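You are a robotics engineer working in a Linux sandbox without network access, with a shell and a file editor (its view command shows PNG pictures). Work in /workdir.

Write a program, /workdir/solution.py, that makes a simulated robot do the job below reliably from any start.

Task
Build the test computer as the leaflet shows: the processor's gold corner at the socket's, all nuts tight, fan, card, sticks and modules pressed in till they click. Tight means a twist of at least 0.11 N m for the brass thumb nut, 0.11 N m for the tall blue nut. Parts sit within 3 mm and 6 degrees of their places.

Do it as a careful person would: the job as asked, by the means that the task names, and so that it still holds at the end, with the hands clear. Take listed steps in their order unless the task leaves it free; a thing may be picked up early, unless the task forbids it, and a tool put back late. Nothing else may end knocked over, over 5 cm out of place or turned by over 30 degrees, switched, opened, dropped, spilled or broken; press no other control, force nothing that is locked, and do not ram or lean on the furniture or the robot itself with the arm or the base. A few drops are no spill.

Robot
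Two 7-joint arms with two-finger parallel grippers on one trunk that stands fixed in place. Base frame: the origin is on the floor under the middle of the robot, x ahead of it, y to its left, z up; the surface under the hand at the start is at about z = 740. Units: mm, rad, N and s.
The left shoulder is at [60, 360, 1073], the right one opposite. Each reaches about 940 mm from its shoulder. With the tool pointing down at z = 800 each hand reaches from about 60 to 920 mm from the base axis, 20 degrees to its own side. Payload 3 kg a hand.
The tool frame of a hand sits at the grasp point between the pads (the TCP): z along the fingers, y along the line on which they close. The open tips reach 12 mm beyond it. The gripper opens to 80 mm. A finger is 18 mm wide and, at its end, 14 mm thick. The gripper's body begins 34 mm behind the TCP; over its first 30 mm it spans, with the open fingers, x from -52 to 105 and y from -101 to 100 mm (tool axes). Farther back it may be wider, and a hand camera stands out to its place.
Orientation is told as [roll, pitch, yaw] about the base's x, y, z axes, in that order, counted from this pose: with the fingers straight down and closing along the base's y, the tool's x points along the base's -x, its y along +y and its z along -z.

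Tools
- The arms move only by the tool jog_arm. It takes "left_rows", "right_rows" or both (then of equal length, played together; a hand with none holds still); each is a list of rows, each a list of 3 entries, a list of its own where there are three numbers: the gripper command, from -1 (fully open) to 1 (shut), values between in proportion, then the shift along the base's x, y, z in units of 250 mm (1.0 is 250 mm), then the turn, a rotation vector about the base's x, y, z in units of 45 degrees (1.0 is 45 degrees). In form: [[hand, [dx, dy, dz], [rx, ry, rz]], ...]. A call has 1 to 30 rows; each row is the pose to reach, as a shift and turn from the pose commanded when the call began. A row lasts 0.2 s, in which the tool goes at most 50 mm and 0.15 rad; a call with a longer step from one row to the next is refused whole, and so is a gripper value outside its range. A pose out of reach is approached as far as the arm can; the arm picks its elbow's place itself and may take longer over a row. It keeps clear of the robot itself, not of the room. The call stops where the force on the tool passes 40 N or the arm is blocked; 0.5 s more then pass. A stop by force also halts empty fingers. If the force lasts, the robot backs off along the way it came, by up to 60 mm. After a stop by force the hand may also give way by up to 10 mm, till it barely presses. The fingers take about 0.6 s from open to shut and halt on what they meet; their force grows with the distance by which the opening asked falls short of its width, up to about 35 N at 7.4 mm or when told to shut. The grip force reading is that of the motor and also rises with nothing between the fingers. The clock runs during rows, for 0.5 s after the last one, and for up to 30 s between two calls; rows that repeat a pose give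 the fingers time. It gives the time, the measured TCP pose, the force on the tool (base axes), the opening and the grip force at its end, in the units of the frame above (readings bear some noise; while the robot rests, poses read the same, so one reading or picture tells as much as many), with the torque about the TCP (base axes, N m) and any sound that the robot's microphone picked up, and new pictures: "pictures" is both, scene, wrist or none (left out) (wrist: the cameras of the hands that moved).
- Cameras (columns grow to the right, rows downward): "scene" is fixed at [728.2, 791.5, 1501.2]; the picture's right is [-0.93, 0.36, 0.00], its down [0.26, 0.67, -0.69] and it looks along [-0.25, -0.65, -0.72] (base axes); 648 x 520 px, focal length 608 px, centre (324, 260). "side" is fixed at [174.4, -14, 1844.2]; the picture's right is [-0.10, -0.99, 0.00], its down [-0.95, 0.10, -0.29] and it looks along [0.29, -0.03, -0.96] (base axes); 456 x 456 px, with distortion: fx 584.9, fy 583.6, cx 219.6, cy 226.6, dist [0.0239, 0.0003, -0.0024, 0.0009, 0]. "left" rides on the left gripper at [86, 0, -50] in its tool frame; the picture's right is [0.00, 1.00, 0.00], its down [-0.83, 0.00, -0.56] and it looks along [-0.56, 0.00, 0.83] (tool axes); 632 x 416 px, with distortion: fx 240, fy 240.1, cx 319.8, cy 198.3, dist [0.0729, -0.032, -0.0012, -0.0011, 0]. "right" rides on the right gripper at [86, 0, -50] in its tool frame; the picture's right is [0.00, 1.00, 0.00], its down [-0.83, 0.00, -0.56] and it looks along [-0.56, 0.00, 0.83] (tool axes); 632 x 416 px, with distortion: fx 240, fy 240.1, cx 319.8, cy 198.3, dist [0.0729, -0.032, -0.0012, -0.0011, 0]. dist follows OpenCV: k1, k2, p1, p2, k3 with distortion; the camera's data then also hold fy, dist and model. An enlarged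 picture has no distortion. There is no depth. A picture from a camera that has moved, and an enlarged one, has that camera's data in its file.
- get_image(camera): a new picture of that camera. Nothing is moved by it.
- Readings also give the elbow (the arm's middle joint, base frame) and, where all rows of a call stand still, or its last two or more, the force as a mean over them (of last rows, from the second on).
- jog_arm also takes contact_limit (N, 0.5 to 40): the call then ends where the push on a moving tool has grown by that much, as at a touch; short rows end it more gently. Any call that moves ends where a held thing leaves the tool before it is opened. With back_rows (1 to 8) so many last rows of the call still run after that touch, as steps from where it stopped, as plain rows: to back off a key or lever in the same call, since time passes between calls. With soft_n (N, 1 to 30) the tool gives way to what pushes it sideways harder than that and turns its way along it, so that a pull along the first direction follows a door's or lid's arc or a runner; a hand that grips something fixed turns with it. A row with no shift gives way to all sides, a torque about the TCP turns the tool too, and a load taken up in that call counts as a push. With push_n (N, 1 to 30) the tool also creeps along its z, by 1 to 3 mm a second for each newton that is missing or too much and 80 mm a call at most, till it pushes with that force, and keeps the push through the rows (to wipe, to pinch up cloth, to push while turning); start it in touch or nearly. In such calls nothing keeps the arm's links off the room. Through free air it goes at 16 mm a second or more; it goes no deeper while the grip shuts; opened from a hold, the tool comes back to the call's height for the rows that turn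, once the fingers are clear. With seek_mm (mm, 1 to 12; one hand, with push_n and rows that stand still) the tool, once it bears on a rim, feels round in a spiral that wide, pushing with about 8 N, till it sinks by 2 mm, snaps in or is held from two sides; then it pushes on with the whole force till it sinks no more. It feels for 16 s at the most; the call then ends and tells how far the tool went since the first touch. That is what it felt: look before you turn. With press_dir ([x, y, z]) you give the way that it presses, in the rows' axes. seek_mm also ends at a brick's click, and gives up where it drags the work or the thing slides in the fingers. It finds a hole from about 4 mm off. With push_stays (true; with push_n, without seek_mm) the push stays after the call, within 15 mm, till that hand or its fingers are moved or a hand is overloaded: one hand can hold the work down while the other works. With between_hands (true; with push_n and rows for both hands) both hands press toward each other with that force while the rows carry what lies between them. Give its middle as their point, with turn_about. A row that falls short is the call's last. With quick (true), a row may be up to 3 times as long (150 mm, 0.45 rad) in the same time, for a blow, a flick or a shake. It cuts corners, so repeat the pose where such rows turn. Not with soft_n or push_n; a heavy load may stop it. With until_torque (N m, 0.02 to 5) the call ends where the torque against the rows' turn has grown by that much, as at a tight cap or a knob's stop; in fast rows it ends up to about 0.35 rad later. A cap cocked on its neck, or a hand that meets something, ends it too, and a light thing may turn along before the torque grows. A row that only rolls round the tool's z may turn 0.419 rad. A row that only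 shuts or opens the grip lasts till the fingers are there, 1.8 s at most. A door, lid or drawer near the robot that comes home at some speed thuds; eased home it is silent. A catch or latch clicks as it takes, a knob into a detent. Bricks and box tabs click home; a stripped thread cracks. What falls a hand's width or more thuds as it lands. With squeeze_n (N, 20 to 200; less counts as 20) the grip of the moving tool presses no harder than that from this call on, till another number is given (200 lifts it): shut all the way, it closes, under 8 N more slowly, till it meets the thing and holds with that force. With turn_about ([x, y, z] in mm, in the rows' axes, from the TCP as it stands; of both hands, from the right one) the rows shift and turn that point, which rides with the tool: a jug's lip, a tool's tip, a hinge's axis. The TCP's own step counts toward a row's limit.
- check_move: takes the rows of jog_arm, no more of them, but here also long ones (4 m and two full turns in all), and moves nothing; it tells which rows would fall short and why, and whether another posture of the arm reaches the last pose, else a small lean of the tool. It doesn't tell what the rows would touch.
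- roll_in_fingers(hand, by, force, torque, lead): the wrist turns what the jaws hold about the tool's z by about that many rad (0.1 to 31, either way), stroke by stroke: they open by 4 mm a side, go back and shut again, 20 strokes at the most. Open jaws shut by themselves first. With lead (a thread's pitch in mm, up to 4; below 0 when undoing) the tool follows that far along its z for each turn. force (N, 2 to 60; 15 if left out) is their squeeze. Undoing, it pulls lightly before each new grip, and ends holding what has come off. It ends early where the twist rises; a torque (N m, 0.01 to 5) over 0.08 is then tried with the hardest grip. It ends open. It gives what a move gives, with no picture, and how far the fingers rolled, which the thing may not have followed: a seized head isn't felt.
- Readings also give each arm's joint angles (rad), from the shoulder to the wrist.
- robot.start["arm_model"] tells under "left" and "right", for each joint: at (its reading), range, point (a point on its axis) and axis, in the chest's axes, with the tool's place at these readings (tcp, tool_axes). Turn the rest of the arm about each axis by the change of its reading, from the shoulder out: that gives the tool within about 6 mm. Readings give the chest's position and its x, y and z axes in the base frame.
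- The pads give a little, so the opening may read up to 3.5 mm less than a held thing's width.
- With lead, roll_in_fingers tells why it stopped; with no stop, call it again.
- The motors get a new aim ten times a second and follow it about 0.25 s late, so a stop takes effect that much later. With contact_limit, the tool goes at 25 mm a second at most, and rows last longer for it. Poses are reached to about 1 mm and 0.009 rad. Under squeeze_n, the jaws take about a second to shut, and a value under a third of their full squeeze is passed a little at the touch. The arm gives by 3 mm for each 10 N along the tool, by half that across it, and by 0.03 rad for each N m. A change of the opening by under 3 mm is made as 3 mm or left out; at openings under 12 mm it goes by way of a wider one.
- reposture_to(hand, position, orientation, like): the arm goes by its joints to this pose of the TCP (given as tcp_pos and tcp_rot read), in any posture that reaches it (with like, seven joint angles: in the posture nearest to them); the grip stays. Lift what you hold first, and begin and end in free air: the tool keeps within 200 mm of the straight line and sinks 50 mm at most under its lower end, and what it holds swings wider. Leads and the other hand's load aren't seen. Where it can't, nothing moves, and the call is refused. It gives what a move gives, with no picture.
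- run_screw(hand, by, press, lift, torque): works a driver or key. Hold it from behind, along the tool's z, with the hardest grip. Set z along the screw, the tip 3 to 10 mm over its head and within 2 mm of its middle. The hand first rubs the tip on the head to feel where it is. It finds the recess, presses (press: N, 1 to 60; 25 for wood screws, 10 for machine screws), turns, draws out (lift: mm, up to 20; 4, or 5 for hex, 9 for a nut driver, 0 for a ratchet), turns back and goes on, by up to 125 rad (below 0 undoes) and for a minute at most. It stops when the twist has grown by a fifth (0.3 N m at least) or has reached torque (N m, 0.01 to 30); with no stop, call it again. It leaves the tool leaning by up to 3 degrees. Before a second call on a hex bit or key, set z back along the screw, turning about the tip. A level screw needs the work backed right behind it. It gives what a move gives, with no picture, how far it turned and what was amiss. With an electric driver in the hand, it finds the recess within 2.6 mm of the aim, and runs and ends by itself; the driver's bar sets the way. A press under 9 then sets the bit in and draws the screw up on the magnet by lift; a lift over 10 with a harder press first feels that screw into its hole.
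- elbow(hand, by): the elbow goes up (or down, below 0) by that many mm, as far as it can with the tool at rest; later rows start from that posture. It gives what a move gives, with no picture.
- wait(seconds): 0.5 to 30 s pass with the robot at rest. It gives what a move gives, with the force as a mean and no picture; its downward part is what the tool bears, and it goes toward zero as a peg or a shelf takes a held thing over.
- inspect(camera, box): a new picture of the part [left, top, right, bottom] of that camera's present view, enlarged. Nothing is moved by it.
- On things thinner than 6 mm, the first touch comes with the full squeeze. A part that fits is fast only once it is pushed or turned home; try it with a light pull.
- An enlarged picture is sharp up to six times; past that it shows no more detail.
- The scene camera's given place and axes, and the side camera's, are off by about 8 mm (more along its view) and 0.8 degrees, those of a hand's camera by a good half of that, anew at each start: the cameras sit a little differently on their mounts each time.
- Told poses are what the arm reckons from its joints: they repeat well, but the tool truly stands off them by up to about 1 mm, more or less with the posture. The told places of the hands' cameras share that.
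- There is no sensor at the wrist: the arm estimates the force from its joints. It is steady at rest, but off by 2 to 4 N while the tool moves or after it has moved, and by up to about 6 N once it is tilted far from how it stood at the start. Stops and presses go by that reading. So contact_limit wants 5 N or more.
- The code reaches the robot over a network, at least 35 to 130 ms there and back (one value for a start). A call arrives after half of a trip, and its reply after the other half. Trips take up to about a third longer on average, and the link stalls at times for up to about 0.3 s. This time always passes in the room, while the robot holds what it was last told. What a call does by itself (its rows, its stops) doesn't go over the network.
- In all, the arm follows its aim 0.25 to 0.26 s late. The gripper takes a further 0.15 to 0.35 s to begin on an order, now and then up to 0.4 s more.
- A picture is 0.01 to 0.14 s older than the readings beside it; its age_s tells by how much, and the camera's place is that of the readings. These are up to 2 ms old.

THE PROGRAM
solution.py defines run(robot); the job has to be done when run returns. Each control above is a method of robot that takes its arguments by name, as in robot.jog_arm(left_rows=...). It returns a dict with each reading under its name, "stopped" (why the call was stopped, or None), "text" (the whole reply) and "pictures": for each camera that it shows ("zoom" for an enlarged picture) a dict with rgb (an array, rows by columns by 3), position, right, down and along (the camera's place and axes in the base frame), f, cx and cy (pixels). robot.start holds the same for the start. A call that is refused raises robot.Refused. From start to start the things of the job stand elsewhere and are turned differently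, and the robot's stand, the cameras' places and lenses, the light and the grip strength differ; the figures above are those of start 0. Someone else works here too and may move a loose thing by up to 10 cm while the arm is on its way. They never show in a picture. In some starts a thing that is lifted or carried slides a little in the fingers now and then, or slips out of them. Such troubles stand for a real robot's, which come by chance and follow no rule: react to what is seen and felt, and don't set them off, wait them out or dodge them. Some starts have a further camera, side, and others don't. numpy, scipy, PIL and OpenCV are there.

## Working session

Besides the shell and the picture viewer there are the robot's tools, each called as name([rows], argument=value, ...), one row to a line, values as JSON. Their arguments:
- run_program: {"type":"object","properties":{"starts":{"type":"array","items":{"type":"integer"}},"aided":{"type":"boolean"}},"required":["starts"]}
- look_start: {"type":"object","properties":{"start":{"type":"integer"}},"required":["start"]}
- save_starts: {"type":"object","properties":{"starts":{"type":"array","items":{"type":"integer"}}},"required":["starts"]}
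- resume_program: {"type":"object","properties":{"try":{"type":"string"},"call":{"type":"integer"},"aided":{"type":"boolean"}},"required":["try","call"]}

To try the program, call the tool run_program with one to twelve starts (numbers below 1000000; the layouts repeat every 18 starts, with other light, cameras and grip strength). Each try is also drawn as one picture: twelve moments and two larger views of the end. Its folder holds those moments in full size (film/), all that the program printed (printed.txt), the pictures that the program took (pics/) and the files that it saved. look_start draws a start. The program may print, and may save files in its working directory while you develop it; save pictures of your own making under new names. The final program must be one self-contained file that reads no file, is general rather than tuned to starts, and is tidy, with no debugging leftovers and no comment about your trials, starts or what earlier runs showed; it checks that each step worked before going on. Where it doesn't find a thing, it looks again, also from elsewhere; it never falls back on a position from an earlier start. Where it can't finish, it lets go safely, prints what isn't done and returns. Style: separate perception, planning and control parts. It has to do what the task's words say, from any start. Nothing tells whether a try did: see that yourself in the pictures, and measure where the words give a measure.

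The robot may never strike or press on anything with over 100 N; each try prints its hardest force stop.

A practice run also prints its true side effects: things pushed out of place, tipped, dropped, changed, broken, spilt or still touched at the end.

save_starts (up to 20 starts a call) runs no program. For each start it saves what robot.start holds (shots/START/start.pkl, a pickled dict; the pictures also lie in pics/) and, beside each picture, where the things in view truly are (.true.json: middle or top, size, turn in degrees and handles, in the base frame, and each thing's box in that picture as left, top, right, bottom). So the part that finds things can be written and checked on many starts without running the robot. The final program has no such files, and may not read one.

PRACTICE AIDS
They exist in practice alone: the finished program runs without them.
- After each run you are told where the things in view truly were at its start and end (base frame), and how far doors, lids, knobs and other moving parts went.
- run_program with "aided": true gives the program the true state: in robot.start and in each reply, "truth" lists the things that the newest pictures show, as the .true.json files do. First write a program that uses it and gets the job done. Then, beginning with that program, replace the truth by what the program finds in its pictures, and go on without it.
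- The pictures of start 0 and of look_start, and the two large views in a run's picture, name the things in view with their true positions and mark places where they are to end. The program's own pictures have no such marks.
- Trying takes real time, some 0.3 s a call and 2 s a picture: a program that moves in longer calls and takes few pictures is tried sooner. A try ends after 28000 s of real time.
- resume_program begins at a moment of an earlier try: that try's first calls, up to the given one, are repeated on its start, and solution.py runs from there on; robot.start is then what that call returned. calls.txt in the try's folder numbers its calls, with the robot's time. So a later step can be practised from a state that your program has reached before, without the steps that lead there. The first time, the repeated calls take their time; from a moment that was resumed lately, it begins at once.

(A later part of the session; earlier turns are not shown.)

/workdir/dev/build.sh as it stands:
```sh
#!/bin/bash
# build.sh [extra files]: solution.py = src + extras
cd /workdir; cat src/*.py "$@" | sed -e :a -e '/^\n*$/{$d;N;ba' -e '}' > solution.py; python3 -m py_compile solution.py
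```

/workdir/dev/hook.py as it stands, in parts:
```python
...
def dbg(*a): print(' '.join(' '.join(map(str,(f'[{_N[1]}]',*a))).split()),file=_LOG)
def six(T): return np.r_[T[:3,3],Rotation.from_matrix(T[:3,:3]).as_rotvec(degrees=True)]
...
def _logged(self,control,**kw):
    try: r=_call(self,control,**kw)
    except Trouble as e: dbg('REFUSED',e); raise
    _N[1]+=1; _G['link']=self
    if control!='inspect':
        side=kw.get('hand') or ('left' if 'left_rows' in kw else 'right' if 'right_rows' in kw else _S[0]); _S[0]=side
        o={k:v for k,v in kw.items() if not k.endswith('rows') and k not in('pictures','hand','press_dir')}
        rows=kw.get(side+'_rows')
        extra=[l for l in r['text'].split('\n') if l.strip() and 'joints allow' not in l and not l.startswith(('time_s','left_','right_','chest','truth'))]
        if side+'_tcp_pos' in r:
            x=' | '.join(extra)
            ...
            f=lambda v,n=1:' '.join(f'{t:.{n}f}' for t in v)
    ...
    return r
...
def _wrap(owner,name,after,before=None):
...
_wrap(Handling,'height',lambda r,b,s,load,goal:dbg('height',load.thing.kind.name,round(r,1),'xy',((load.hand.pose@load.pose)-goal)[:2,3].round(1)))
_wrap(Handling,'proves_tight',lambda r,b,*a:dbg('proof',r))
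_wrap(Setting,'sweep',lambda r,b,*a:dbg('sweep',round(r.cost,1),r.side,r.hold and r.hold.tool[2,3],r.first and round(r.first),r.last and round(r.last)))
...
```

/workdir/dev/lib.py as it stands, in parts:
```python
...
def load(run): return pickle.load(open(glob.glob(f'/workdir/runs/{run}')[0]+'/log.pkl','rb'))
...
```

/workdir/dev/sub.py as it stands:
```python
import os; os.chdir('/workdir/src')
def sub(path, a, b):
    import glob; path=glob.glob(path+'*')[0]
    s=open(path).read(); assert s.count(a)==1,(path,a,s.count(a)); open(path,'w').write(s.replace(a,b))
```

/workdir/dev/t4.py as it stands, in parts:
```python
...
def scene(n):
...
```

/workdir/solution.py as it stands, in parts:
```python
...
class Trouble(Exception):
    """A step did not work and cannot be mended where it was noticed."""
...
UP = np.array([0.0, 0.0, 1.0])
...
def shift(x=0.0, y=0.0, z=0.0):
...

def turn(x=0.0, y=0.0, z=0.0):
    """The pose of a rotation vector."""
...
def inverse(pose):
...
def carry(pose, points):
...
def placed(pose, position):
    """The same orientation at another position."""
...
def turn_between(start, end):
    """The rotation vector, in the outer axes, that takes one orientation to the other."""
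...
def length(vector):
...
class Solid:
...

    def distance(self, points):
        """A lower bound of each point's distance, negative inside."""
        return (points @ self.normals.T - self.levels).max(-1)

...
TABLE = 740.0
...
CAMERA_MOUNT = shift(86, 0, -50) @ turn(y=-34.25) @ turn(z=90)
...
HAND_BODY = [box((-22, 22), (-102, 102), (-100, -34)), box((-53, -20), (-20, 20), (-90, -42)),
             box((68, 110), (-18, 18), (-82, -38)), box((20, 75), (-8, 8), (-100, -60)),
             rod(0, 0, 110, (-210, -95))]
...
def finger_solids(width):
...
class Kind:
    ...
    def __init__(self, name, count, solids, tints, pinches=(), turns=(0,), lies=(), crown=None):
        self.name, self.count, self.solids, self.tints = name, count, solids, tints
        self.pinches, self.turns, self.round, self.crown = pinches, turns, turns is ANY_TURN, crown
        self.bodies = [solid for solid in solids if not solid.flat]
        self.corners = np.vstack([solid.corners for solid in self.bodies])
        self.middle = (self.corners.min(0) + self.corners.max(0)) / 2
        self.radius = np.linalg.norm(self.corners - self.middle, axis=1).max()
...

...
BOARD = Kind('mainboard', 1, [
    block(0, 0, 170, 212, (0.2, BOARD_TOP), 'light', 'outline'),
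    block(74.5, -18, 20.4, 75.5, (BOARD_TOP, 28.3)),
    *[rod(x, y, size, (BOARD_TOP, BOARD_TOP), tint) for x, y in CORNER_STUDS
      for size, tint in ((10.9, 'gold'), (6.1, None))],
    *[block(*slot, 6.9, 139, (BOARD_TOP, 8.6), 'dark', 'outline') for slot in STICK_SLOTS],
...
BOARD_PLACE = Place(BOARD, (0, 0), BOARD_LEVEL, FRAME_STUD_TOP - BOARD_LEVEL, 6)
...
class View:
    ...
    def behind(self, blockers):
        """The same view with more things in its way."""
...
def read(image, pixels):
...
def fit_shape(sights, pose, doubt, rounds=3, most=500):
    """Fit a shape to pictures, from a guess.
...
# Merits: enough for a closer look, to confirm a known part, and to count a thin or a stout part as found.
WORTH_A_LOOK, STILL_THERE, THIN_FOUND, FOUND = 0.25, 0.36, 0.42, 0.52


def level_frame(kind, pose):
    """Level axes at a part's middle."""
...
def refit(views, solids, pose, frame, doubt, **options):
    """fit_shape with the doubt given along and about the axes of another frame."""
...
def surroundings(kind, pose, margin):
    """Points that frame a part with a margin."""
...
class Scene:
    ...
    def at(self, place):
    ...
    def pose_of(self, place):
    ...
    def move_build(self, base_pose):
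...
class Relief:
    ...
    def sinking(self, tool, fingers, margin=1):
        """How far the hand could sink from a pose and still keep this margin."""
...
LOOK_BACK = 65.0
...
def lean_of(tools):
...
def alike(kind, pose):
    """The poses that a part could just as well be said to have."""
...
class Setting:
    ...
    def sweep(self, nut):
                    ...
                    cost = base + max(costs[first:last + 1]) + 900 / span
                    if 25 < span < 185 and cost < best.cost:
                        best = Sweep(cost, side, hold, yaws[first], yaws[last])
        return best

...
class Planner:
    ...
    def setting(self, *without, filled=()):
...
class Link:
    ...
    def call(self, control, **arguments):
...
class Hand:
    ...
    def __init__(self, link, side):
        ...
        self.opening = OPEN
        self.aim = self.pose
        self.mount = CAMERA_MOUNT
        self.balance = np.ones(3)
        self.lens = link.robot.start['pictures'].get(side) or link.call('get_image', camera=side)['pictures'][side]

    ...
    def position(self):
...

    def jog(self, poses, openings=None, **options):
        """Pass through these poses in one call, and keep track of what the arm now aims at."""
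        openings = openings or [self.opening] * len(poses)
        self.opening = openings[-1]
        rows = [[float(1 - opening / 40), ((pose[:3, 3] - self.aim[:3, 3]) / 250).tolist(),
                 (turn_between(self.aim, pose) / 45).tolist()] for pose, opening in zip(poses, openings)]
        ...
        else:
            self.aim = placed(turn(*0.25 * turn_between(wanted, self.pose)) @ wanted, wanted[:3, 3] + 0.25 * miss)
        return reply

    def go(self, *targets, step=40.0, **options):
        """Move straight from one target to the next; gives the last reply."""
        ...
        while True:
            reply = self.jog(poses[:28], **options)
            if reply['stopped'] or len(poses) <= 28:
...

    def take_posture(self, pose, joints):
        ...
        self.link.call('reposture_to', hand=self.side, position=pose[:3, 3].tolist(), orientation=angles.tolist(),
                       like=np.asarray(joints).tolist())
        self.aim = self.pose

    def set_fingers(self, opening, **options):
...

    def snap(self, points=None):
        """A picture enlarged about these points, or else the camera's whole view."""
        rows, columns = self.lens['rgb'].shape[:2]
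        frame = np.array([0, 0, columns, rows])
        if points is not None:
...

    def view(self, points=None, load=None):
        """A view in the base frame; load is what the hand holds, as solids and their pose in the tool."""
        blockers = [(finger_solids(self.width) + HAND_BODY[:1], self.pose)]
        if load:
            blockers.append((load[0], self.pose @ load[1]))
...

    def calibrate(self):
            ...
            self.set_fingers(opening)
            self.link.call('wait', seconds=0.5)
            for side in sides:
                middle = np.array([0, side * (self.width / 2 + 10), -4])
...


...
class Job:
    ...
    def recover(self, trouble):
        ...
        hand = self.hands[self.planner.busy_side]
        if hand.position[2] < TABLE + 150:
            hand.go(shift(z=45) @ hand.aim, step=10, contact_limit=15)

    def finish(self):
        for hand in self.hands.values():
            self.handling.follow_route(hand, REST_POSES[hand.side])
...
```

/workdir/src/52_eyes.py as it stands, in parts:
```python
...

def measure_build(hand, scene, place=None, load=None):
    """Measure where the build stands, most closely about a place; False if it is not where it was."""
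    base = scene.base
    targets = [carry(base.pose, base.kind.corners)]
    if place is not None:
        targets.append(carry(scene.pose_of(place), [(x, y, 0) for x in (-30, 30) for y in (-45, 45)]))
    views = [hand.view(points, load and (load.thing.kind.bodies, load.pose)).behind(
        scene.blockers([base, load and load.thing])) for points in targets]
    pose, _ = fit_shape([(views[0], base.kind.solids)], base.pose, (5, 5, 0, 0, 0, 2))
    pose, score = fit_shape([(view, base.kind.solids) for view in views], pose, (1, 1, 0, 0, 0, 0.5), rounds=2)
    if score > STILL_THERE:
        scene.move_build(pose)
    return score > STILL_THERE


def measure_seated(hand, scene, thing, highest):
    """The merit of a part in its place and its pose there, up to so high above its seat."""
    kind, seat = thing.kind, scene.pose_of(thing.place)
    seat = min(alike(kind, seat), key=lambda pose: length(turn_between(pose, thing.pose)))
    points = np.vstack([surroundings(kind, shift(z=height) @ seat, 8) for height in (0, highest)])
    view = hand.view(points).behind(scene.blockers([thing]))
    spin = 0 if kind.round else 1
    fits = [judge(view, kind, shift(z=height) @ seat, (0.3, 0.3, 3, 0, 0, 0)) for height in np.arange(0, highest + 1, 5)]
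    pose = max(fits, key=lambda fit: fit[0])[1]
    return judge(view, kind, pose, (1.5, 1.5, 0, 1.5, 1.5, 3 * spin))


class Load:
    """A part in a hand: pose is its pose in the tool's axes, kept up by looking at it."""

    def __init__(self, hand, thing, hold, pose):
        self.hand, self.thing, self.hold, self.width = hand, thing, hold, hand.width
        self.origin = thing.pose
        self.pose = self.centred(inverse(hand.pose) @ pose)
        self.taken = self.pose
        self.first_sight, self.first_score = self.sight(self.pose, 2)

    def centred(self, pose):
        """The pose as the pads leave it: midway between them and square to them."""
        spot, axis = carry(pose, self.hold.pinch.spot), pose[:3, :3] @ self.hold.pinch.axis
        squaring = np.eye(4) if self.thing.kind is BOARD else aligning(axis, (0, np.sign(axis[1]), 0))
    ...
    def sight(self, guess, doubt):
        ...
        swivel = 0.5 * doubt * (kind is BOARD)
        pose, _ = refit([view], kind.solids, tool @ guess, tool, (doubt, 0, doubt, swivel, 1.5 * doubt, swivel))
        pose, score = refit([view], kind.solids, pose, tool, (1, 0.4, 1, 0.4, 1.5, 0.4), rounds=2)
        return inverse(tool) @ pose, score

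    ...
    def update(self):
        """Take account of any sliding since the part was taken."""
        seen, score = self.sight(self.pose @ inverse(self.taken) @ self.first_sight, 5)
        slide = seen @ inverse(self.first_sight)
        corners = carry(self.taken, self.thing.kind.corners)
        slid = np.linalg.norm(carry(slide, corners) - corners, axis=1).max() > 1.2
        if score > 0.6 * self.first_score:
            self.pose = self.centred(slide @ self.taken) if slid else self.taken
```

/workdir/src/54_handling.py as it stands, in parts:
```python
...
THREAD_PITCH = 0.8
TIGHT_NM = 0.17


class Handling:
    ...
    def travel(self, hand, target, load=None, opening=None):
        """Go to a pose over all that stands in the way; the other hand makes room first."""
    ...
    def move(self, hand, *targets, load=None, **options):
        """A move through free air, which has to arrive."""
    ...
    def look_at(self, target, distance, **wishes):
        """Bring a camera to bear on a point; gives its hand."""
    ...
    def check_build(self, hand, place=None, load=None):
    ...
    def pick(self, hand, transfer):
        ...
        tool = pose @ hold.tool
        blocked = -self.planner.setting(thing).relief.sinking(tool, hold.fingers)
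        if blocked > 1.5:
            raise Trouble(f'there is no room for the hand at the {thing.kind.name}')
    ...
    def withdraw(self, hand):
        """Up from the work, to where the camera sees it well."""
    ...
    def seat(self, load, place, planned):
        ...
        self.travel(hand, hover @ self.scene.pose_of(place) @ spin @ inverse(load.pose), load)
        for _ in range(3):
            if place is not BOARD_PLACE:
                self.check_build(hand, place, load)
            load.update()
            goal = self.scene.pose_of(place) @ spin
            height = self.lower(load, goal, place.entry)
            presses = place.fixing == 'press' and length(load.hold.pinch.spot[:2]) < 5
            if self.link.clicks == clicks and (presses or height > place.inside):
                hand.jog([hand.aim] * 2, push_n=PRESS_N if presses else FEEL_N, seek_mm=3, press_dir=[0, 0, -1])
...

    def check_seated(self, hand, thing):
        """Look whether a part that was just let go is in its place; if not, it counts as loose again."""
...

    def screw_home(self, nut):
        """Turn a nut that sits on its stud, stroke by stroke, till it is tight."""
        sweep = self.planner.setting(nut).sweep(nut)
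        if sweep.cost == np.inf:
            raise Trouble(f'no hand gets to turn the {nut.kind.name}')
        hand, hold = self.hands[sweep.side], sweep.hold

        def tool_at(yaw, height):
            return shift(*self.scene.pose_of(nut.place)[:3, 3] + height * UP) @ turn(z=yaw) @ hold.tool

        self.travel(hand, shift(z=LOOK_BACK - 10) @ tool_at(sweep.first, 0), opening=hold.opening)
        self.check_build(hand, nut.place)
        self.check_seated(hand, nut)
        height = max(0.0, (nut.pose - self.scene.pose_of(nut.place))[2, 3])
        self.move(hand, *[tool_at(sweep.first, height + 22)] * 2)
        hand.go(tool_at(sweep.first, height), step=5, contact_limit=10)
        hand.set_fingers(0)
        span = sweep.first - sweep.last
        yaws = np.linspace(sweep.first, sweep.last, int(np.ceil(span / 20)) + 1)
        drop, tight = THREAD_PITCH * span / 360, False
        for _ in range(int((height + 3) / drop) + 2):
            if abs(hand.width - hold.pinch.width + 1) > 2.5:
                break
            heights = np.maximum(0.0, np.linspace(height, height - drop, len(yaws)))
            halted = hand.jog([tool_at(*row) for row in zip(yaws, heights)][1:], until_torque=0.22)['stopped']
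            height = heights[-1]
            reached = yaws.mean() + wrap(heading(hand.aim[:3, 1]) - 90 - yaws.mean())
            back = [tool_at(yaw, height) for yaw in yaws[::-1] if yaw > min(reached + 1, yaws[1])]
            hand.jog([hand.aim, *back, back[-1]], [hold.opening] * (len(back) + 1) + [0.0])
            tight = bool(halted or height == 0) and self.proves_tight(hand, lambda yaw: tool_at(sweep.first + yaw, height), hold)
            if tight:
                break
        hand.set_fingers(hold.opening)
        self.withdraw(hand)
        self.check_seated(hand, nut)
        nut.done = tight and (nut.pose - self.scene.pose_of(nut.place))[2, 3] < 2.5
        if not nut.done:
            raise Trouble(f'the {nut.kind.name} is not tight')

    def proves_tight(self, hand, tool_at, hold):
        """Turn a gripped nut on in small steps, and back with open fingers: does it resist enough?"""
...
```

```bash
cd /workdir; cat > /tmp/p.py <<'EOF'
exec(open('/workdir/dev/sub.py').read())
# settle before pictures, steady jogs
sub('50',"""        self.aim = self.pose
        self.mount = CAMERA_MOUNT
""","""        self.aim = self.pose
        self.swaying = False
        self.mount = CAMERA_MOUNT
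""")
sub('50','''    def jog(self, poses, openings=None, **options):
        """Pass through these poses in one call, and keep track of what the arm now aims at."""
        openings = openings or [self.opening] * len(poses)
        self.opening = openings[-1]
''','''    def jog(self, poses, openings=None, trim=0.0, **options):
        """Pass through these poses in one call, and keep track of what the arm now aims at.

        trim is the share of the miss at the end that later moves make up for.
        """
        openings = openings or [self.opening] * len(poses)
        self.opening, self.swaying = openings[-1], True
''')
sub('50',"placed(turn(*0.25 * turn_between(wanted, self.pose)) @ wanted, wanted[:3, 3] + 0.25 * miss)","placed(turn(*trim * turn_between(wanted, self.pose)) @ wanted, wanted[:3, 3] + trim * miss)")
sub('50',"reply = self.jog(poses[:28], **options)","reply = self.jog(poses[:28], trim=0.25, **options)")
sub('50',"""                       like=np.asarray(joints).tolist())
        self.aim = self.pose
""","""                       like=np.asarray(joints).tolist())
        self.aim, self.swaying = self.pose, True
""")
sub('50','''        rows, columns = self.lens['rgb'].shape[:2]
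''','''        self.settle()
        rows, columns = self.lens['rgb'].shape[:2]
''')
sub('50','''    def snap(self, points=None):
''','''    def settle(self):
        if self.swaying:
            self.link.call('wait', seconds=0.6)
            self.swaying = False

    def snap(self, points=None):
''')
sub('50','''        blockers = [(finger_solids(self.width) + HAND_BODY[:1], self.pose)]
''','''        self.settle()
        blockers = [(finger_solids(self.width) + HAND_BODY[:1], self.pose)]
''')
sub('50',"""            self.link.call('wait', seconds=0.5)
            for side""","""            self.settle()
            for side""")
# shapes without the grey tint
sub('22',"""        self.bodies = [solid for solid in solids if not solid.flat]
""","""        self.bodies = [solid for solid in solids if not solid.flat]
        self.against_board = [solid.untinted() if solid.tint == 'grey' else solid for solid in solids]
""")
sub('10','''    def distance(self, points):
''','''    def untinted(self):
        other = copy.copy(self)
        other.tint = None
        return other

    def distance(self, points):
''')
s=open('52_eyes.py').read()
a=s.index('def measure_build'); b=s.index('class Load')
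s=s[:a]+'''def measure_build(hand, scene, place=None, load=None):
    """Measure where the build stands, most closely about a place; False if it is not about where it was."""
    base = scene.base
    solids, enough = base.kind.solids, BOARD_FITS if base.kind is BOARD else STILL_THERE

    def view_of(points):
        view = hand.view(points, load and (load.thing.kind.bodies, load.pose))
        return view.behind(scene.blockers([base, load and load.thing]))

    views = [view_of(surroundings(base.kind, base.pose, 10))]
    fits = [fit_shape([(views[0], solids)], base.pose, (reach, reach, 0, 0, 0, 1 + reach / 4), rounds=4)
            for reach in (4, 14, 35)]
    pose, score = max(fits, key=lambda fit: fit[1] - length((fit[0] - base.pose)[:2, 3]) / 300)
    if score < enough:
        return False
    scene.move_build(pose)
    if place is not None:
        views.append(view_of(carry(scene.pose_of(place), [(x, y, 0) for x in (-30, 30) for y in (-45, 45)])))
    scene.move_build(fit_shape([(view, solids) for view in views], pose, (1.5, 1.5, 0, 0, 0, 0.5), rounds=2)[0])
    return True


def find_build(hand, scene):
    """Look for the build all round where it was; False if it is not to be seen."""
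    base = scene.base
    view = hand.view()
    for x, y in sorted(itertools.product((0, -60, 60), (0, -60, 60, -110, 110)), key=length):
        pose, score = fit_shape([(view, base.kind.solids)], shift(x, y) @ base.pose, (35, 35, 0, 0, 0, 15), rounds=4)
        if score > BOARD_FITS:
            scene.move_build(pose)
            return True
    return False


def measure_seated(hand, scene, thing, highest):
    """The score of a part in its place and its pose there, up to so high above its seat."""
    kind, seat = thing.kind, scene.pose_of(thing.place)
    seat = min(alike(kind, seat), key=lambda pose: length(turn_between(pose, thing.pose)))
    points = np.vstack([surroundings(kind, shift(z=height) @ seat, 8) for height in (0, highest)])
    view = hand.view(points).behind(scene.blockers([thing]))

    def fit(pose, doubt):
        return refit([view], kind.against_board, pose, level_frame(kind, pose), doubt, most=350)

    fits = [fit(shift(z=height) @ seat, (0.3, 0.3, 3, 0, 0, 0)) for height in np.arange(0, highest + 1, 5)]
    pose, score = fit(max(fits, key=lambda fit: fit[1])[0], (1.5, 1.5, 0, 1.5, 1.5, 0 if kind.round else 3))
    return score, pose


'''+s[b:]
s=s.replace("refit([view], kind.solids, tool @ guess","refit([view], kind.against_board, tool @ guess").replace("refit([view], kind.solids, pose, tool, (1, 0.4, 1, 0.4, 1.5, 0.4), rounds=2)","refit([view], kind.against_board, pose, tool, (1, 0.4, 1, 0.4, 1.5, 0.4), rounds=2)")
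s=s.replace('''        """Take account of any sliding since the part was taken."""
''','''        """Take account of any sliding since the part was taken; gives how far that changes its pose."""
''').replace('''        corners = carry(self.taken, self.thing.kind.corners)
        slid = np.linalg.norm(carry(slide, corners) - corners, axis=1).max() > 1.2
        if score > 0.6 * self.first_score:
            self.pose = self.centred(slide @ self.taken) if slid else self.taken
''','''        before = self.pose
        if score > 0.6 * self.first_score:
            self.pose = self.centred(slide @ self.taken) if self.apart(slide @ self.taken, self.taken) > 1.2 else self.taken
        return self.apart(before, self.pose)

    def apart(self, first, second):
        corners = self.thing.kind.corners
        return np.linalg.norm(carry(first, corners) - carry(second, corners), axis=1).max()
''')
open('52_eyes.py','w').write(s)
sub('34',"WORTH_A_LOOK, STILL_THERE, THIN_FOUND, FOUND = 0.25, 0.36, 0.42, 0.52\n","WORTH_A_LOOK, STILL_THERE, THIN_FOUND, FOUND = 0.25, 0.36, 0.42, 0.52\nBOARD_FITS = 0.55\n")
# seat: look again after a slide
sub('54',"""            if place is not BOARD_PLACE:
                self.check_build(hand, place, load)
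            load.update()
""","""            for _ in range(3):
                if load.update() > 3:
                    self.move(hand, hover @ self.scene.pose_of(place) @ spin @ inverse(load.pose), load=load)
                else:
                    break
            if place is not BOARD_PLACE:
                self.check_build(hand, place, load)
""")
sub('54',"relief.sinking(tool, hold.fingers)\n        if blocked","relief.sinking(tool, hold.fingers, 0)\n        if blocked")
s=open('54_handling.py').read()
a=s.index('    def screw_home'); 
s=s[:a]+'''    def screw_home(self, nut):
        """Turn a nut that sits on its stud, stroke by stroke, till it is tight."""
        sweep = self.planner.setting(nut).sweep(nut)
        if sweep.cost == np.inf:
            raise Trouble(f'no hand gets to turn the {nut.kind.name}')
        hand = self.hands[sweep.side]
        outlook = shift(z=LOOK_BACK - 10) @ Turning(hand, sweep, self.scene.pose_of(nut.place), 0.0).tool(sweep.first)
        self.travel(hand, outlook, opening=sweep.hold.opening)
        self.check_build(hand, nut.place)
        self.check_seated(hand, nut)
        turning = Turning(hand, sweep, self.scene.pose_of(nut.place), self.standing_out(nut))
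        self.move(hand, *[shift(z=22) @ turning.tool(sweep.first)] * 2)
        hand.go(turning.tool(sweep.first), step=5, contact_limit=10)
        try:
            tight = turning.tighten()
        finally:
            hand.set_fingers(sweep.hold.opening)
        self.withdraw(hand)
        self.check_build(hand, nut.place)
        self.check_seated(hand, nut)
        nut.done = tight and self.standing_out(nut) < 2.5
        if not nut.done:
            raise Trouble(f'the {nut.kind.name} is not tight')

    def standing_out(self, thing):
        return max(0.0, (thing.pose - self.scene.pose_of(thing.place))[2, 3])


class Turning:
    """A hand at work on a nut, which is thought to stand so high above its seat."""

    def __init__(self, hand, sweep, seat, height):
        self.hand, self.sweep, self.seat, self.height = hand, sweep, seat[:3, 3], height
        self.span = sweep.first - sweep.last

    def tool(self, yaw):
        return shift(*self.seat + self.height * UP) @ turn(z=yaw) @ self.sweep.hold.tool

    def arc(self, start, end):
        step = 22.5 if lean_of(self.sweep.hold.tool) < 0.5 else 8.0
        return np.linspace(start, end, int(np.ceil(abs(end - start) / step)) + 1)

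    def regrip(self, yaw):
        """The rows that let go at this yaw, turn back and take the nut anew."""
        back = [(self.tool(yaw), self.sweep.hold.opening) for yaw in self.arc(yaw, self.sweep.first)]
        return back + [(back[-1][0], 0.0)]

    def play(self, rows):
        """Play rows that end with the fingers shut on the nut."""
        for start in range(0, len(rows), 30):
            stopped = self.hand.jog(*zip(*rows[start:start + 30]))['stopped']
            if stopped:
                raise Trouble(f'the turning was stopped: {stopped}')
        if abs(self.hand.width - self.sweep.hold.pinch.width + 1) > 2.5:
            raise Trouble('the fingers lost the nut')

    def screw(self, turns):
        rows, yaws = [], self.arc(self.sweep.first, self.sweep.last)
        for _ in range(int(round(turns * 360 / self.span))):
            for yaw in yaws[1:]:
                self.height = max(0.0, self.height - THREAD_PITCH * (yaws[0] - yaws[1]) / 360)
                rows.append((self.tool(yaw), 0.0))
            rows += self.regrip(yaws[-1])
        self.play(rows)

    def slips(self):
        """Whether the nut stands against the full grip, so that its corners pry the pads apart."""
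        widths, yaws = [self.hand.width], self.sweep.first - np.arange(8, 41, 8)
        for yaw in yaws:
            self.play([(self.tool(yaw), 0.0)])
            widths.append(self.hand.width)
        self.play(self.regrip(yaws[-1]))
        return (widths - np.minimum.accumulate(widths)).max() > PRYING

    def tighten(self):
        self.play([(self.hand.aim, 0.0)] * 2)
        self.screw(self.height / THREAD_PITCH)
        for _ in range(8):
            if self.slips():
                return True
            self.screw(0.75)
        return False


'''
s=s.replace("TIGHT_NM = 0.17\n","PRYING = 0.45\n")
open('54_handling.py','w').write(s)
sub('44',"if 25 < span < 185","if 35 < span < 185")
sub('60','''        if hand.position[2] < TABLE + 150:
            hand.go(shift(z=45) @ hand.aim, step=10, contact_limit=15)
''','''        if hand.position[2] < TABLE + 150:
            hand.go(shift(z=45) @ hand.aim, step=10, contact_limit=15)
        if isinstance(trouble, BuildMoved):
            find_build(self.handling.look_at(self.scene.base.middle, 330), self.scene)
''')
import re
h=open('/workdir/dev/hook.py').read()
h=h.replace("_wrap(Handling,'proves_tight',lambda r,b,*a:dbg('proof',r))","_wrap(Turning,'slips',lambda r,b,*a:dbg('proof',r))\n_wrap(_g,'find_build',lambda r,b,h,sc:dbg('find_build',r,six(sc.base.pose)))")
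h=h.replace("    if control!='inspect':\n","    if control not in('inspect','wait'):\n")
open('/workdir/dev/hook.py','w').write(h)
EOF
python3 /tmp/p.py; cd /workdir; dev/build.sh dev/hook.py; python3 -m pyflakes solution.py 2>/dev/null | head; cat > dev/watch.sh <<'EOF'
#!/bin/bash
# watch.sh RUN : condensed logs
for d in /workdir/runs/$1*; do echo "#### $(basename $d)"; grep -E "TROUBLE|END|REFUSED|ASIDE" $d/log.txt | cut -c1-130; done
EOF
chmod +x dev/watch.sh; (for i in $(seq 1 60); do sleep 30; free -m | sed -n 2p; done > /tmp/mem.txt 2>&1 &)
```

```text
(no output)
```

run_program(starts=[72,73,76,77,78], aided=true)

```text
start 72: the program ran to its end; ended at 1032 s after 560 calls; force stops 0; side effects: none; picture: runs/022_start72/film.png
truly, at the start (base frame, mm): small mainboard middle [594.0, 415.0, 769.0], turned 40.0 degrees; orange board spacer middle [519.0, 255.0, 747.0], turned 14.0 degrees; orange board spacer middle [687.0, 189.0, 747.0], turned -91.0 degrees; orange board spacer middle [483.0, 198.0, 747.0], turned 45.0 degrees; small processor middle [573.0, -160.0, 757.0], turned -90.0 degrees; heat sink middle [474.0, -277.0, 755.0], turned -102.0 degrees; brass thumb nut middle [549.0, 182.0, 747.0], turned 173.0 degrees; brass thumb nut middle [439.0, 43.0, 747.0], turned -76.0 degrees; brass thumb nut middle [458.0, 105.0, 747.0], turned 125.0 degrees; brass thumb nut middle [499.0, 10.0, 747.0], turned 23.0 degrees; tall blue nut middle [430.0, -81.0, 749.0], turned -16.0 degrees; tall blue nut middle [448.0, -34.0, 749.0], turned -148.0 degrees; white sink fan middle [564.0, -283.0, 752.0], turned 117.0 degrees; blue memory stick middle [717.0, -285.0, 762.0], turned -90.0 degrees; blue memory stick middle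 [675.0, -285.0, 762.0], turned -90.0 degrees; green network card middle [675.0, -152.0, 776.0], turned -90.0 degrees
truly, at the end (base frame, mm): small mainboard middle [627.0, 30.0, 797.0], turned -90.0 degrees; orange board spacer middle [550.0, -66.0, 775.0], turned -57.0 degrees; orange board spacer middle [551.0, 126.0, 775.0], turned -100.0 degrees; orange board spacer middle [702.0, -67.0, 775.0], turned -77.0 degrees; orange board spacer middle [703.0, 126.0, 775.0], turned 50.0 degrees; small processor middle [627.0, 12.0, 790.0], turned -90.0 degrees; heat sink middle [627.0, 11.0, 808.0], turned -90.0 degrees; brass thumb nut middle [703.0, 125.0, 791.0], turned 174.0 degrees; brass thumb nut middle [702.0, -67.0, 791.0], turned -160.0 degrees; brass thumb nut middle [550.0, -66.0, 791.0], turned 70.0 degrees; brass thumb nut middle [551.0, 126.0, 791.0], turned -63.0 degrees; tall blue nut middle [627.0, -38.0, 821.0], turned -45.0 degrees; tall blue nut middle [448.0, -34.0, 749.0], turned -148.0 degrees; white sink fan middle [564.0, -283.0, 752.0], turned 117.0 degrees; blue memory stick middle [717.0, -285.0, 762.0], turned -90.0 degrees; blue memory stick middle [675.0, -285.0, 762.0], turned -90.0 degrees
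Trouble: the spacer is not where it was.
Trouble: the mainboard slipped out of the fingers.
Trouble: the build is not where it was.
Trouble: the build is not where it was.
Trouble: the build is not where it was.
Trouble: the build is not where it was.
Trouble: the build is not where it was.
Trouble: the build is not where it was.
Trouble: the build is not where it was.
Trouble: the build is not where it was.
Trouble: the build is not where it was.
Trouble: the build is not where it was.
Stopped: the build is not where it was.
Not done: blue nut, blue nut, fan, memory stick, memory stick, network card, red module, purple module, yellow module

start 73: the program ran to its end; ended at 1296 s after 611 calls; force stops 0; side effects: none; picture: runs/022_start73/film.png
truly, at the start (base frame, mm): small mainboard middle [542.0, 294.0, 772.0], turned 114.0 degrees; orange board spacer middle [570.0, 160.0, 747.0], turned 84.0 degrees; orange board spacer middle [439.0, 121.0, 747.0], turned 81.0 degrees; small processor middle [573.0, -210.0, 757.0], turned -90.0 degrees; heat sink middle [548.0, -500.0, 755.0], turned 69.0 degrees; brass thumb nut middle [447.0, 271.0, 747.0], turned 149.0 degrees; brass thumb nut middle [469.0, 164.0, 747.0], turned -169.0 degrees; brass thumb nut middle [464.0, 20.0, 747.0], turned 5.0 degrees; brass thumb nut middle [506.0, 41.0, 747.0], turned -32.0 degrees; tall blue nut middle [466.0, -64.0, 755.0], turned -110.0 degrees; tall blue nut middle [462.0, -150.0, 749.0], turned 85.0 degrees; white sink fan middle [572.0, -297.0, 752.0], turned -81.0 degrees; blue memory stick middle [717.0, -335.0, 762.0], turned -90.0 degrees; blue memory stick middle [675.0, -335.0, 762.0], turned -90.0 degrees; green network card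 middle [675.0, -202.0, 776.0], turned -90.0 degrees; yellow power module middle [623.0, -370.0, 764.0], turned -90.0 degrees
truly, at the end (base frame, mm): small mainboard middle [620.0, -18.0, 797.0], turned -91.0 degrees; orange board spacer middle [697.0, 77.0, 775.0], turned 159.0 degrees; orange board spacer middle [544.0, -114.0, 775.0], turned 111.0 degrees; orange board spacer middle [695.0, -115.0, 775.0], turned 5.0 degrees; small processor middle [620.0, -36.0, 790.0], turned -90.0 degrees; heat sink middle [470.0, 89.0, 755.0], turned -60.0 degrees; brass thumb nut middle [544.0, -114.0, 791.0], turned 45.0 degrees; brass thumb nut middle [545.0, 78.0, 791.0], turned 119.0 degrees; brass thumb nut middle [697.0, 77.0, 791.0], turned -47.0 degrees; brass thumb nut middle [696.0, -115.0, 791.0], turned -30.0 degrees; tall blue nut middle [466.0, -64.0, 755.0], turned -110.0 degrees; tall blue nut middle [462.0, -150.0, 749.0], turned 85.0 degrees; white sink fan middle [649.0, -481.0, 747.0], turned -90.0 degrees; blue memory stick middle [717.0, -335.0, 762.0], turned -90.0 degrees; blue memory stick middle [675.0, -335.0, 762.0], turned -90.0 degrees; green network card middle [675.0, -202.0, 776.0], turned -90.0 degrees
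Trouble: the right hand did not arrive: out of reach.
Trouble: the right hand did not arrive: out of reach.
Trouble: the right hand did not arrive: out of reach.
Trouble: the right hand did not arrive: out of reach.
Trouble: the right hand did not arrive: out of reach.
Trouble: the right hand did not arrive: out of reach.
Trouble: the right hand did not arrive: out of reach.
Trouble: the right hand did not arrive: out of reach.
Trouble: the left hand did not arrive: out of reach.
Trouble: the right hand did not arrive: out of reach.
Stopped: the right hand did not arrive: out of reach.
Not done: heat sink, blue nut, blue nut, fan, memory stick, memory stick, network card, red module, purple module, yellow module

start 76: the program ran to its end; ended at 885 s after 436 calls; force stops 0; side effects: none; picture: runs/022_start76/film.png
truly, at the start (base frame, mm): small mainboard middle [658.0, 381.0, 772.0], turned 160.0 degrees; orange board spacer middle [674.0, 184.0, 747.0], turned 101.0 degrees; orange board spacer middle [560.0, 169.0, 747.0], turned 20.0 degrees; orange board spacer middle [482.0, 265.0, 747.0], turned -75.0 degrees; orange board spacer middle [807.0, 385.0, 747.0], turned -117.0 degrees; small processor middle [623.0, -160.0, 757.0], turned -90.0 degrees; heat sink middle [513.0, -330.0, 755.0], turned 109.0 degrees; brass thumb nut middle [601.0, 200.0, 747.0], turned -174.0 degrees; brass thumb nut middle [511.0, 39.0, 747.0], turned -104.0 degrees; brass thumb nut middle [499.0, 175.0, 747.0], turned -56.0 degrees; brass thumb nut middle [560.0, 98.0, 747.0], turned -101.0 degrees; tall blue nut middle [466.0, 41.0, 749.0], turned 121.0 degrees; tall blue nut middle [524.0, -103.0, 749.0], turned -9.0 degrees; white sink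 fan middle [622.0, -226.0, 752.0], turned -98.0 degrees; blue memory stick middle [767.0, -285.0, 762.0], turned -90.0 degrees; blue memory stick middle [725.0, -285.0, 762.0], turned -90.0 degrees
truly, at the end (base frame, mm): small mainboard middle [676.0, 32.0, 797.0], turned -90.0 degrees; orange board spacer middle [600.0, -65.0, 775.0], turned 102.0 degrees; orange board spacer middle [751.0, -64.0, 775.0], turned -83.0 degrees; orange board spacer middle [598.0, 127.0, 775.0], turned -89.0 degrees; orange board spacer middle [750.0, 128.0, 775.0], turned -116.0 degrees; small processor middle [623.0, -160.0, 757.0], turned -90.0 degrees; heat sink middle [513.0, -330.0, 755.0], turned 109.0 degrees; brass thumb nut middle [750.0, 128.0, 791.0], turned 167.0 degrees; brass thumb nut middle [752.0, -64.0, 791.0], turned -136.0 degrees; brass thumb nut middle [600.0, -65.0, 791.0], turned -132.0 degrees; brass thumb nut middle [598.0, 127.0, 791.0], turned 138.0 degrees; tall blue nut middle [466.0, 41.0, 749.0], turned 121.0 degrees; tall blue nut middle [576.0, -460.0, 748.0], turned -159.0 degrees; white sink fan middle [505.0, -25.0, 747.0], turned 120.0 degrees; blue memory stick middle [767.0, -285.0, 762.0], turned -90.0 degrees; blue memory stick middle [725.0, -285.0, 762.0], turned -90.0 degrees
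Trouble: no processor can be brought to its place.
Trouble: no processor can be brought to its place.
Trouble: no processor can be brought to its place.
Trouble: no processor can be brought to its place.
Trouble: no processor can be brought to its place.
Trouble: no processor can be brought to its place.
Trouble: no processor can be brought to its place.
Trouble: no processor can be brought to its place.
Trouble: no processor can be brought to its place.
Trouble: no processor can be brought to its place.
Stopped: no processor can be brought to its place.
Not done: processor, heat sink, blue nut, blue nut, fan, memory stick, memory stick, network card, red module, purple module, yellow module

start 77: the program ran to its end; ended at 924 s after 453 calls; force stops 0; side effects: none; picture: runs/022_start77/film.png
truly, at the start (base frame, mm): small mainboard middle [582.0, 303.0, 768.0], turned -161.0 degrees; orange board spacer middle [637.0, 204.0, 747.0], turned -93.0 degrees; orange board spacer middle [557.0, 412.0, 747.0], turned -145.0 degrees; orange board spacer middle [524.0, 385.0, 747.0], turned 165.0 degrees; orange board spacer middle [610.0, 451.0, 747.0], turned -9.0 degrees; small processor middle [623.0, -160.0, 757.0], turned -90.0 degrees; heat sink middle [510.0, -237.0, 755.0], turned 11.0 degrees; brass thumb nut middle [471.0, 164.0, 747.0], turned 177.0 degrees; brass thumb nut middle [466.0, 128.0, 747.0], turned -54.0 degrees; brass thumb nut middle [519.0, 82.0, 747.0], turned 77.0 degrees; brass thumb nut middle [535.0, 15.0, 747.0], turned -90.0 degrees; tall blue nut middle [502.0, -46.0, 749.0], turned 39.0 degrees; tall blue nut middle [510.0, -99.0, 749.0], turned 34.0 degrees; white sink fan middle [620.0, -250.0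, 752.0], turned -90.0 degrees; blue memory stick middle [767.0, -285.0, 762.0], turned -90.0 degrees; blue memory stick middle [725.0, -285.0, 762.0], turned -90.0 degrees
truly, at the end (base frame, mm): small mainboard middle [675.0, 33.0, 797.0], turned -90.0 degrees; orange board spacer middle [752.0, 128.0, 775.0], turned -20.0 degrees; orange board spacer middle [598.0, -63.0, 775.0], turned 169.0 degrees; orange board spacer middle [599.0, 129.0, 775.0], turned 105.0 degrees; orange board spacer middle [750.0, -64.0, 775.0], turned 171.0 degrees; small processor middle [623.0, -160.0, 757.0], turned -90.0 degrees; heat sink middle [535.0, -416.0, 755.0], turned 0.0 degrees; brass thumb nut middle [598.0, -63.0, 791.0], turned 100.0 degrees; brass thumb nut middle [751.0, 128.0, 791.0], turned -35.0 degrees; brass thumb nut middle [750.0, -64.0, 791.0], turned 76.0 degrees; brass thumb nut middle [599.0, 129.0, 791.0], turned -173.0 degrees; tall blue nut middle [502.0, -46.0, 749.0], turned 39.0 degrees; tall blue nut middle [534.0, 233.0, 748.0], turned 111.0 degrees; white sink fan middle [520.0, -341.0, 747.0], turned -90.0 degrees; blue memory stick middle [767.0, -285.0, 762.0], turned -90.0 degrees; blue memory stick middle [725.0, -285.0, 762.0], turned -90.0 degrees
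Trouble: no processor can be brought to its place.
Trouble: no processor can be brought to its place.
Trouble: no processor can be brought to its place.
Trouble: no processor can be brought to its place.
Trouble: no processor can be brought to its place.
Trouble: no processor can be brought to its place.
Trouble: no processor can be brought to its place.
Trouble: no processor can be brought to its place.
Trouble: no processor can be brought to its place.
Trouble: no processor can be brought to its place.
Stopped: no processor can be brought to its place.
Not done: processor, heat sink, blue nut, blue nut, fan, memory stick, memory stick, network card, red module, purple module, yellow module

start 78: the program ran to its end; ended at 1401 s after 690 calls; force stops 1, the hardest at 40 N; side effects: none; picture: runs/022_start78/film.png
truly, at the start (base frame, mm): small mainboard middle [454.0, 246.0, 765.0], turned 89.0 degrees; orange board spacer middle [568.0, 76.0, 747.0], turned 127.0 degrees; orange board spacer middle [404.0, 114.0, 747.0], turned 77.0 degrees; orange board spacer middle [669.0, 200.0, 747.0], turned -137.0 degrees; orange board spacer middle [383.0, 6.0, 747.0], turned -43.0 degrees; small processor middle [523.0, -260.0, 757.0], turned -90.0 degrees; heat sink middle [408.0, -328.0, 755.0], turned 125.0 degrees; brass thumb nut middle [504.0, 94.0, 747.0], turned 163.0 degrees; brass thumb nut middle [457.0, 48.0, 747.0], turned -26.0 degrees; brass thumb nut middle [446.0, -36.0, 747.0], turned -86.0 degrees; brass thumb nut middle [415.0, 43.0, 747.0], turned -1.0 degrees; tall blue nut middle [451.0, -181.0, 749.0], turned -45.0 degrees; tall blue nut middle [365.0, -121.0, 749.0], turned 76.0 degrees; white sink fan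 middle [524.0, -376.0, 752.0], turned -93.0 degrees; blue memory stick middle [667.0, -385.0, 762.0], turned -90.0 degrees; blue memory stick middle [625.0, -385.0, 762.0], turned -90.0 degrees
truly, at the end (base frame, mm): small mainboard middle [573.0, -72.0, 797.0], turned -90.0 degrees; orange board spacer middle [650.0, -167.0, 775.0], turned 37.0 degrees; orange board spacer middle [496.0, 24.0, 775.0], turned 76.0 degrees; orange board spacer middle [649.0, 26.0, 775.0], turned -118.0 degrees; orange board spacer middle [497.0, -168.0, 775.0], turned -104.0 degrees; small processor middle [573.0, -90.0, 790.0], turned -90.0 degrees; heat sink middle [574.0, -90.0, 808.0], turned -90.0 degrees; brass thumb nut middle [649.0, 25.0, 791.0], turned -178.0 degrees; brass thumb nut middle [497.0, 24.0, 791.0], turned -157.0 degrees; brass thumb nut middle [498.0, -168.0, 791.0], turned -36.0 degrees; brass thumb nut middle [650.0, -167.0, 791.0], turned -41.0 degrees; tall blue nut middle [451.0, -181.0, 749.0], turned -45.0 degrees; tall blue nut middle [675.0, 399.0, 748.0], turned 49.0 degrees; white sink fan middle [524.0, -376.0, 752.0], turned -93.0 degrees; blue memory stick middle [667.0, -385.0, 762.0], turned -90.0 degrees; blue memory stick middle [625.0, -385.0, 762.0], turned -90.0 degrees
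Trouble: the left hand did not arrive: out of reach.
Trouble: the left hand did not arrive: out of reach.
Trouble: the left hand did not arrive: out of reach.
Trouble: the left hand did not arrive: out of reach.
Trouble: the left hand did not arrive: out of reach.
Trouble: the left hand did not arrive: out of reach.
Trouble: the left hand did not arrive: out of reach.
Trouble: the left hand did not arrive: out of reach.
Trouble: the left hand did not arrive: out of reach.
Trouble: the left hand did not arrive: out of reach.
Stopped: the left hand did not arrive: out of reach.
Not done: blue nut, blue nut, fan, memory stick, memory stick, network card, red module, purple module, yellow module
```

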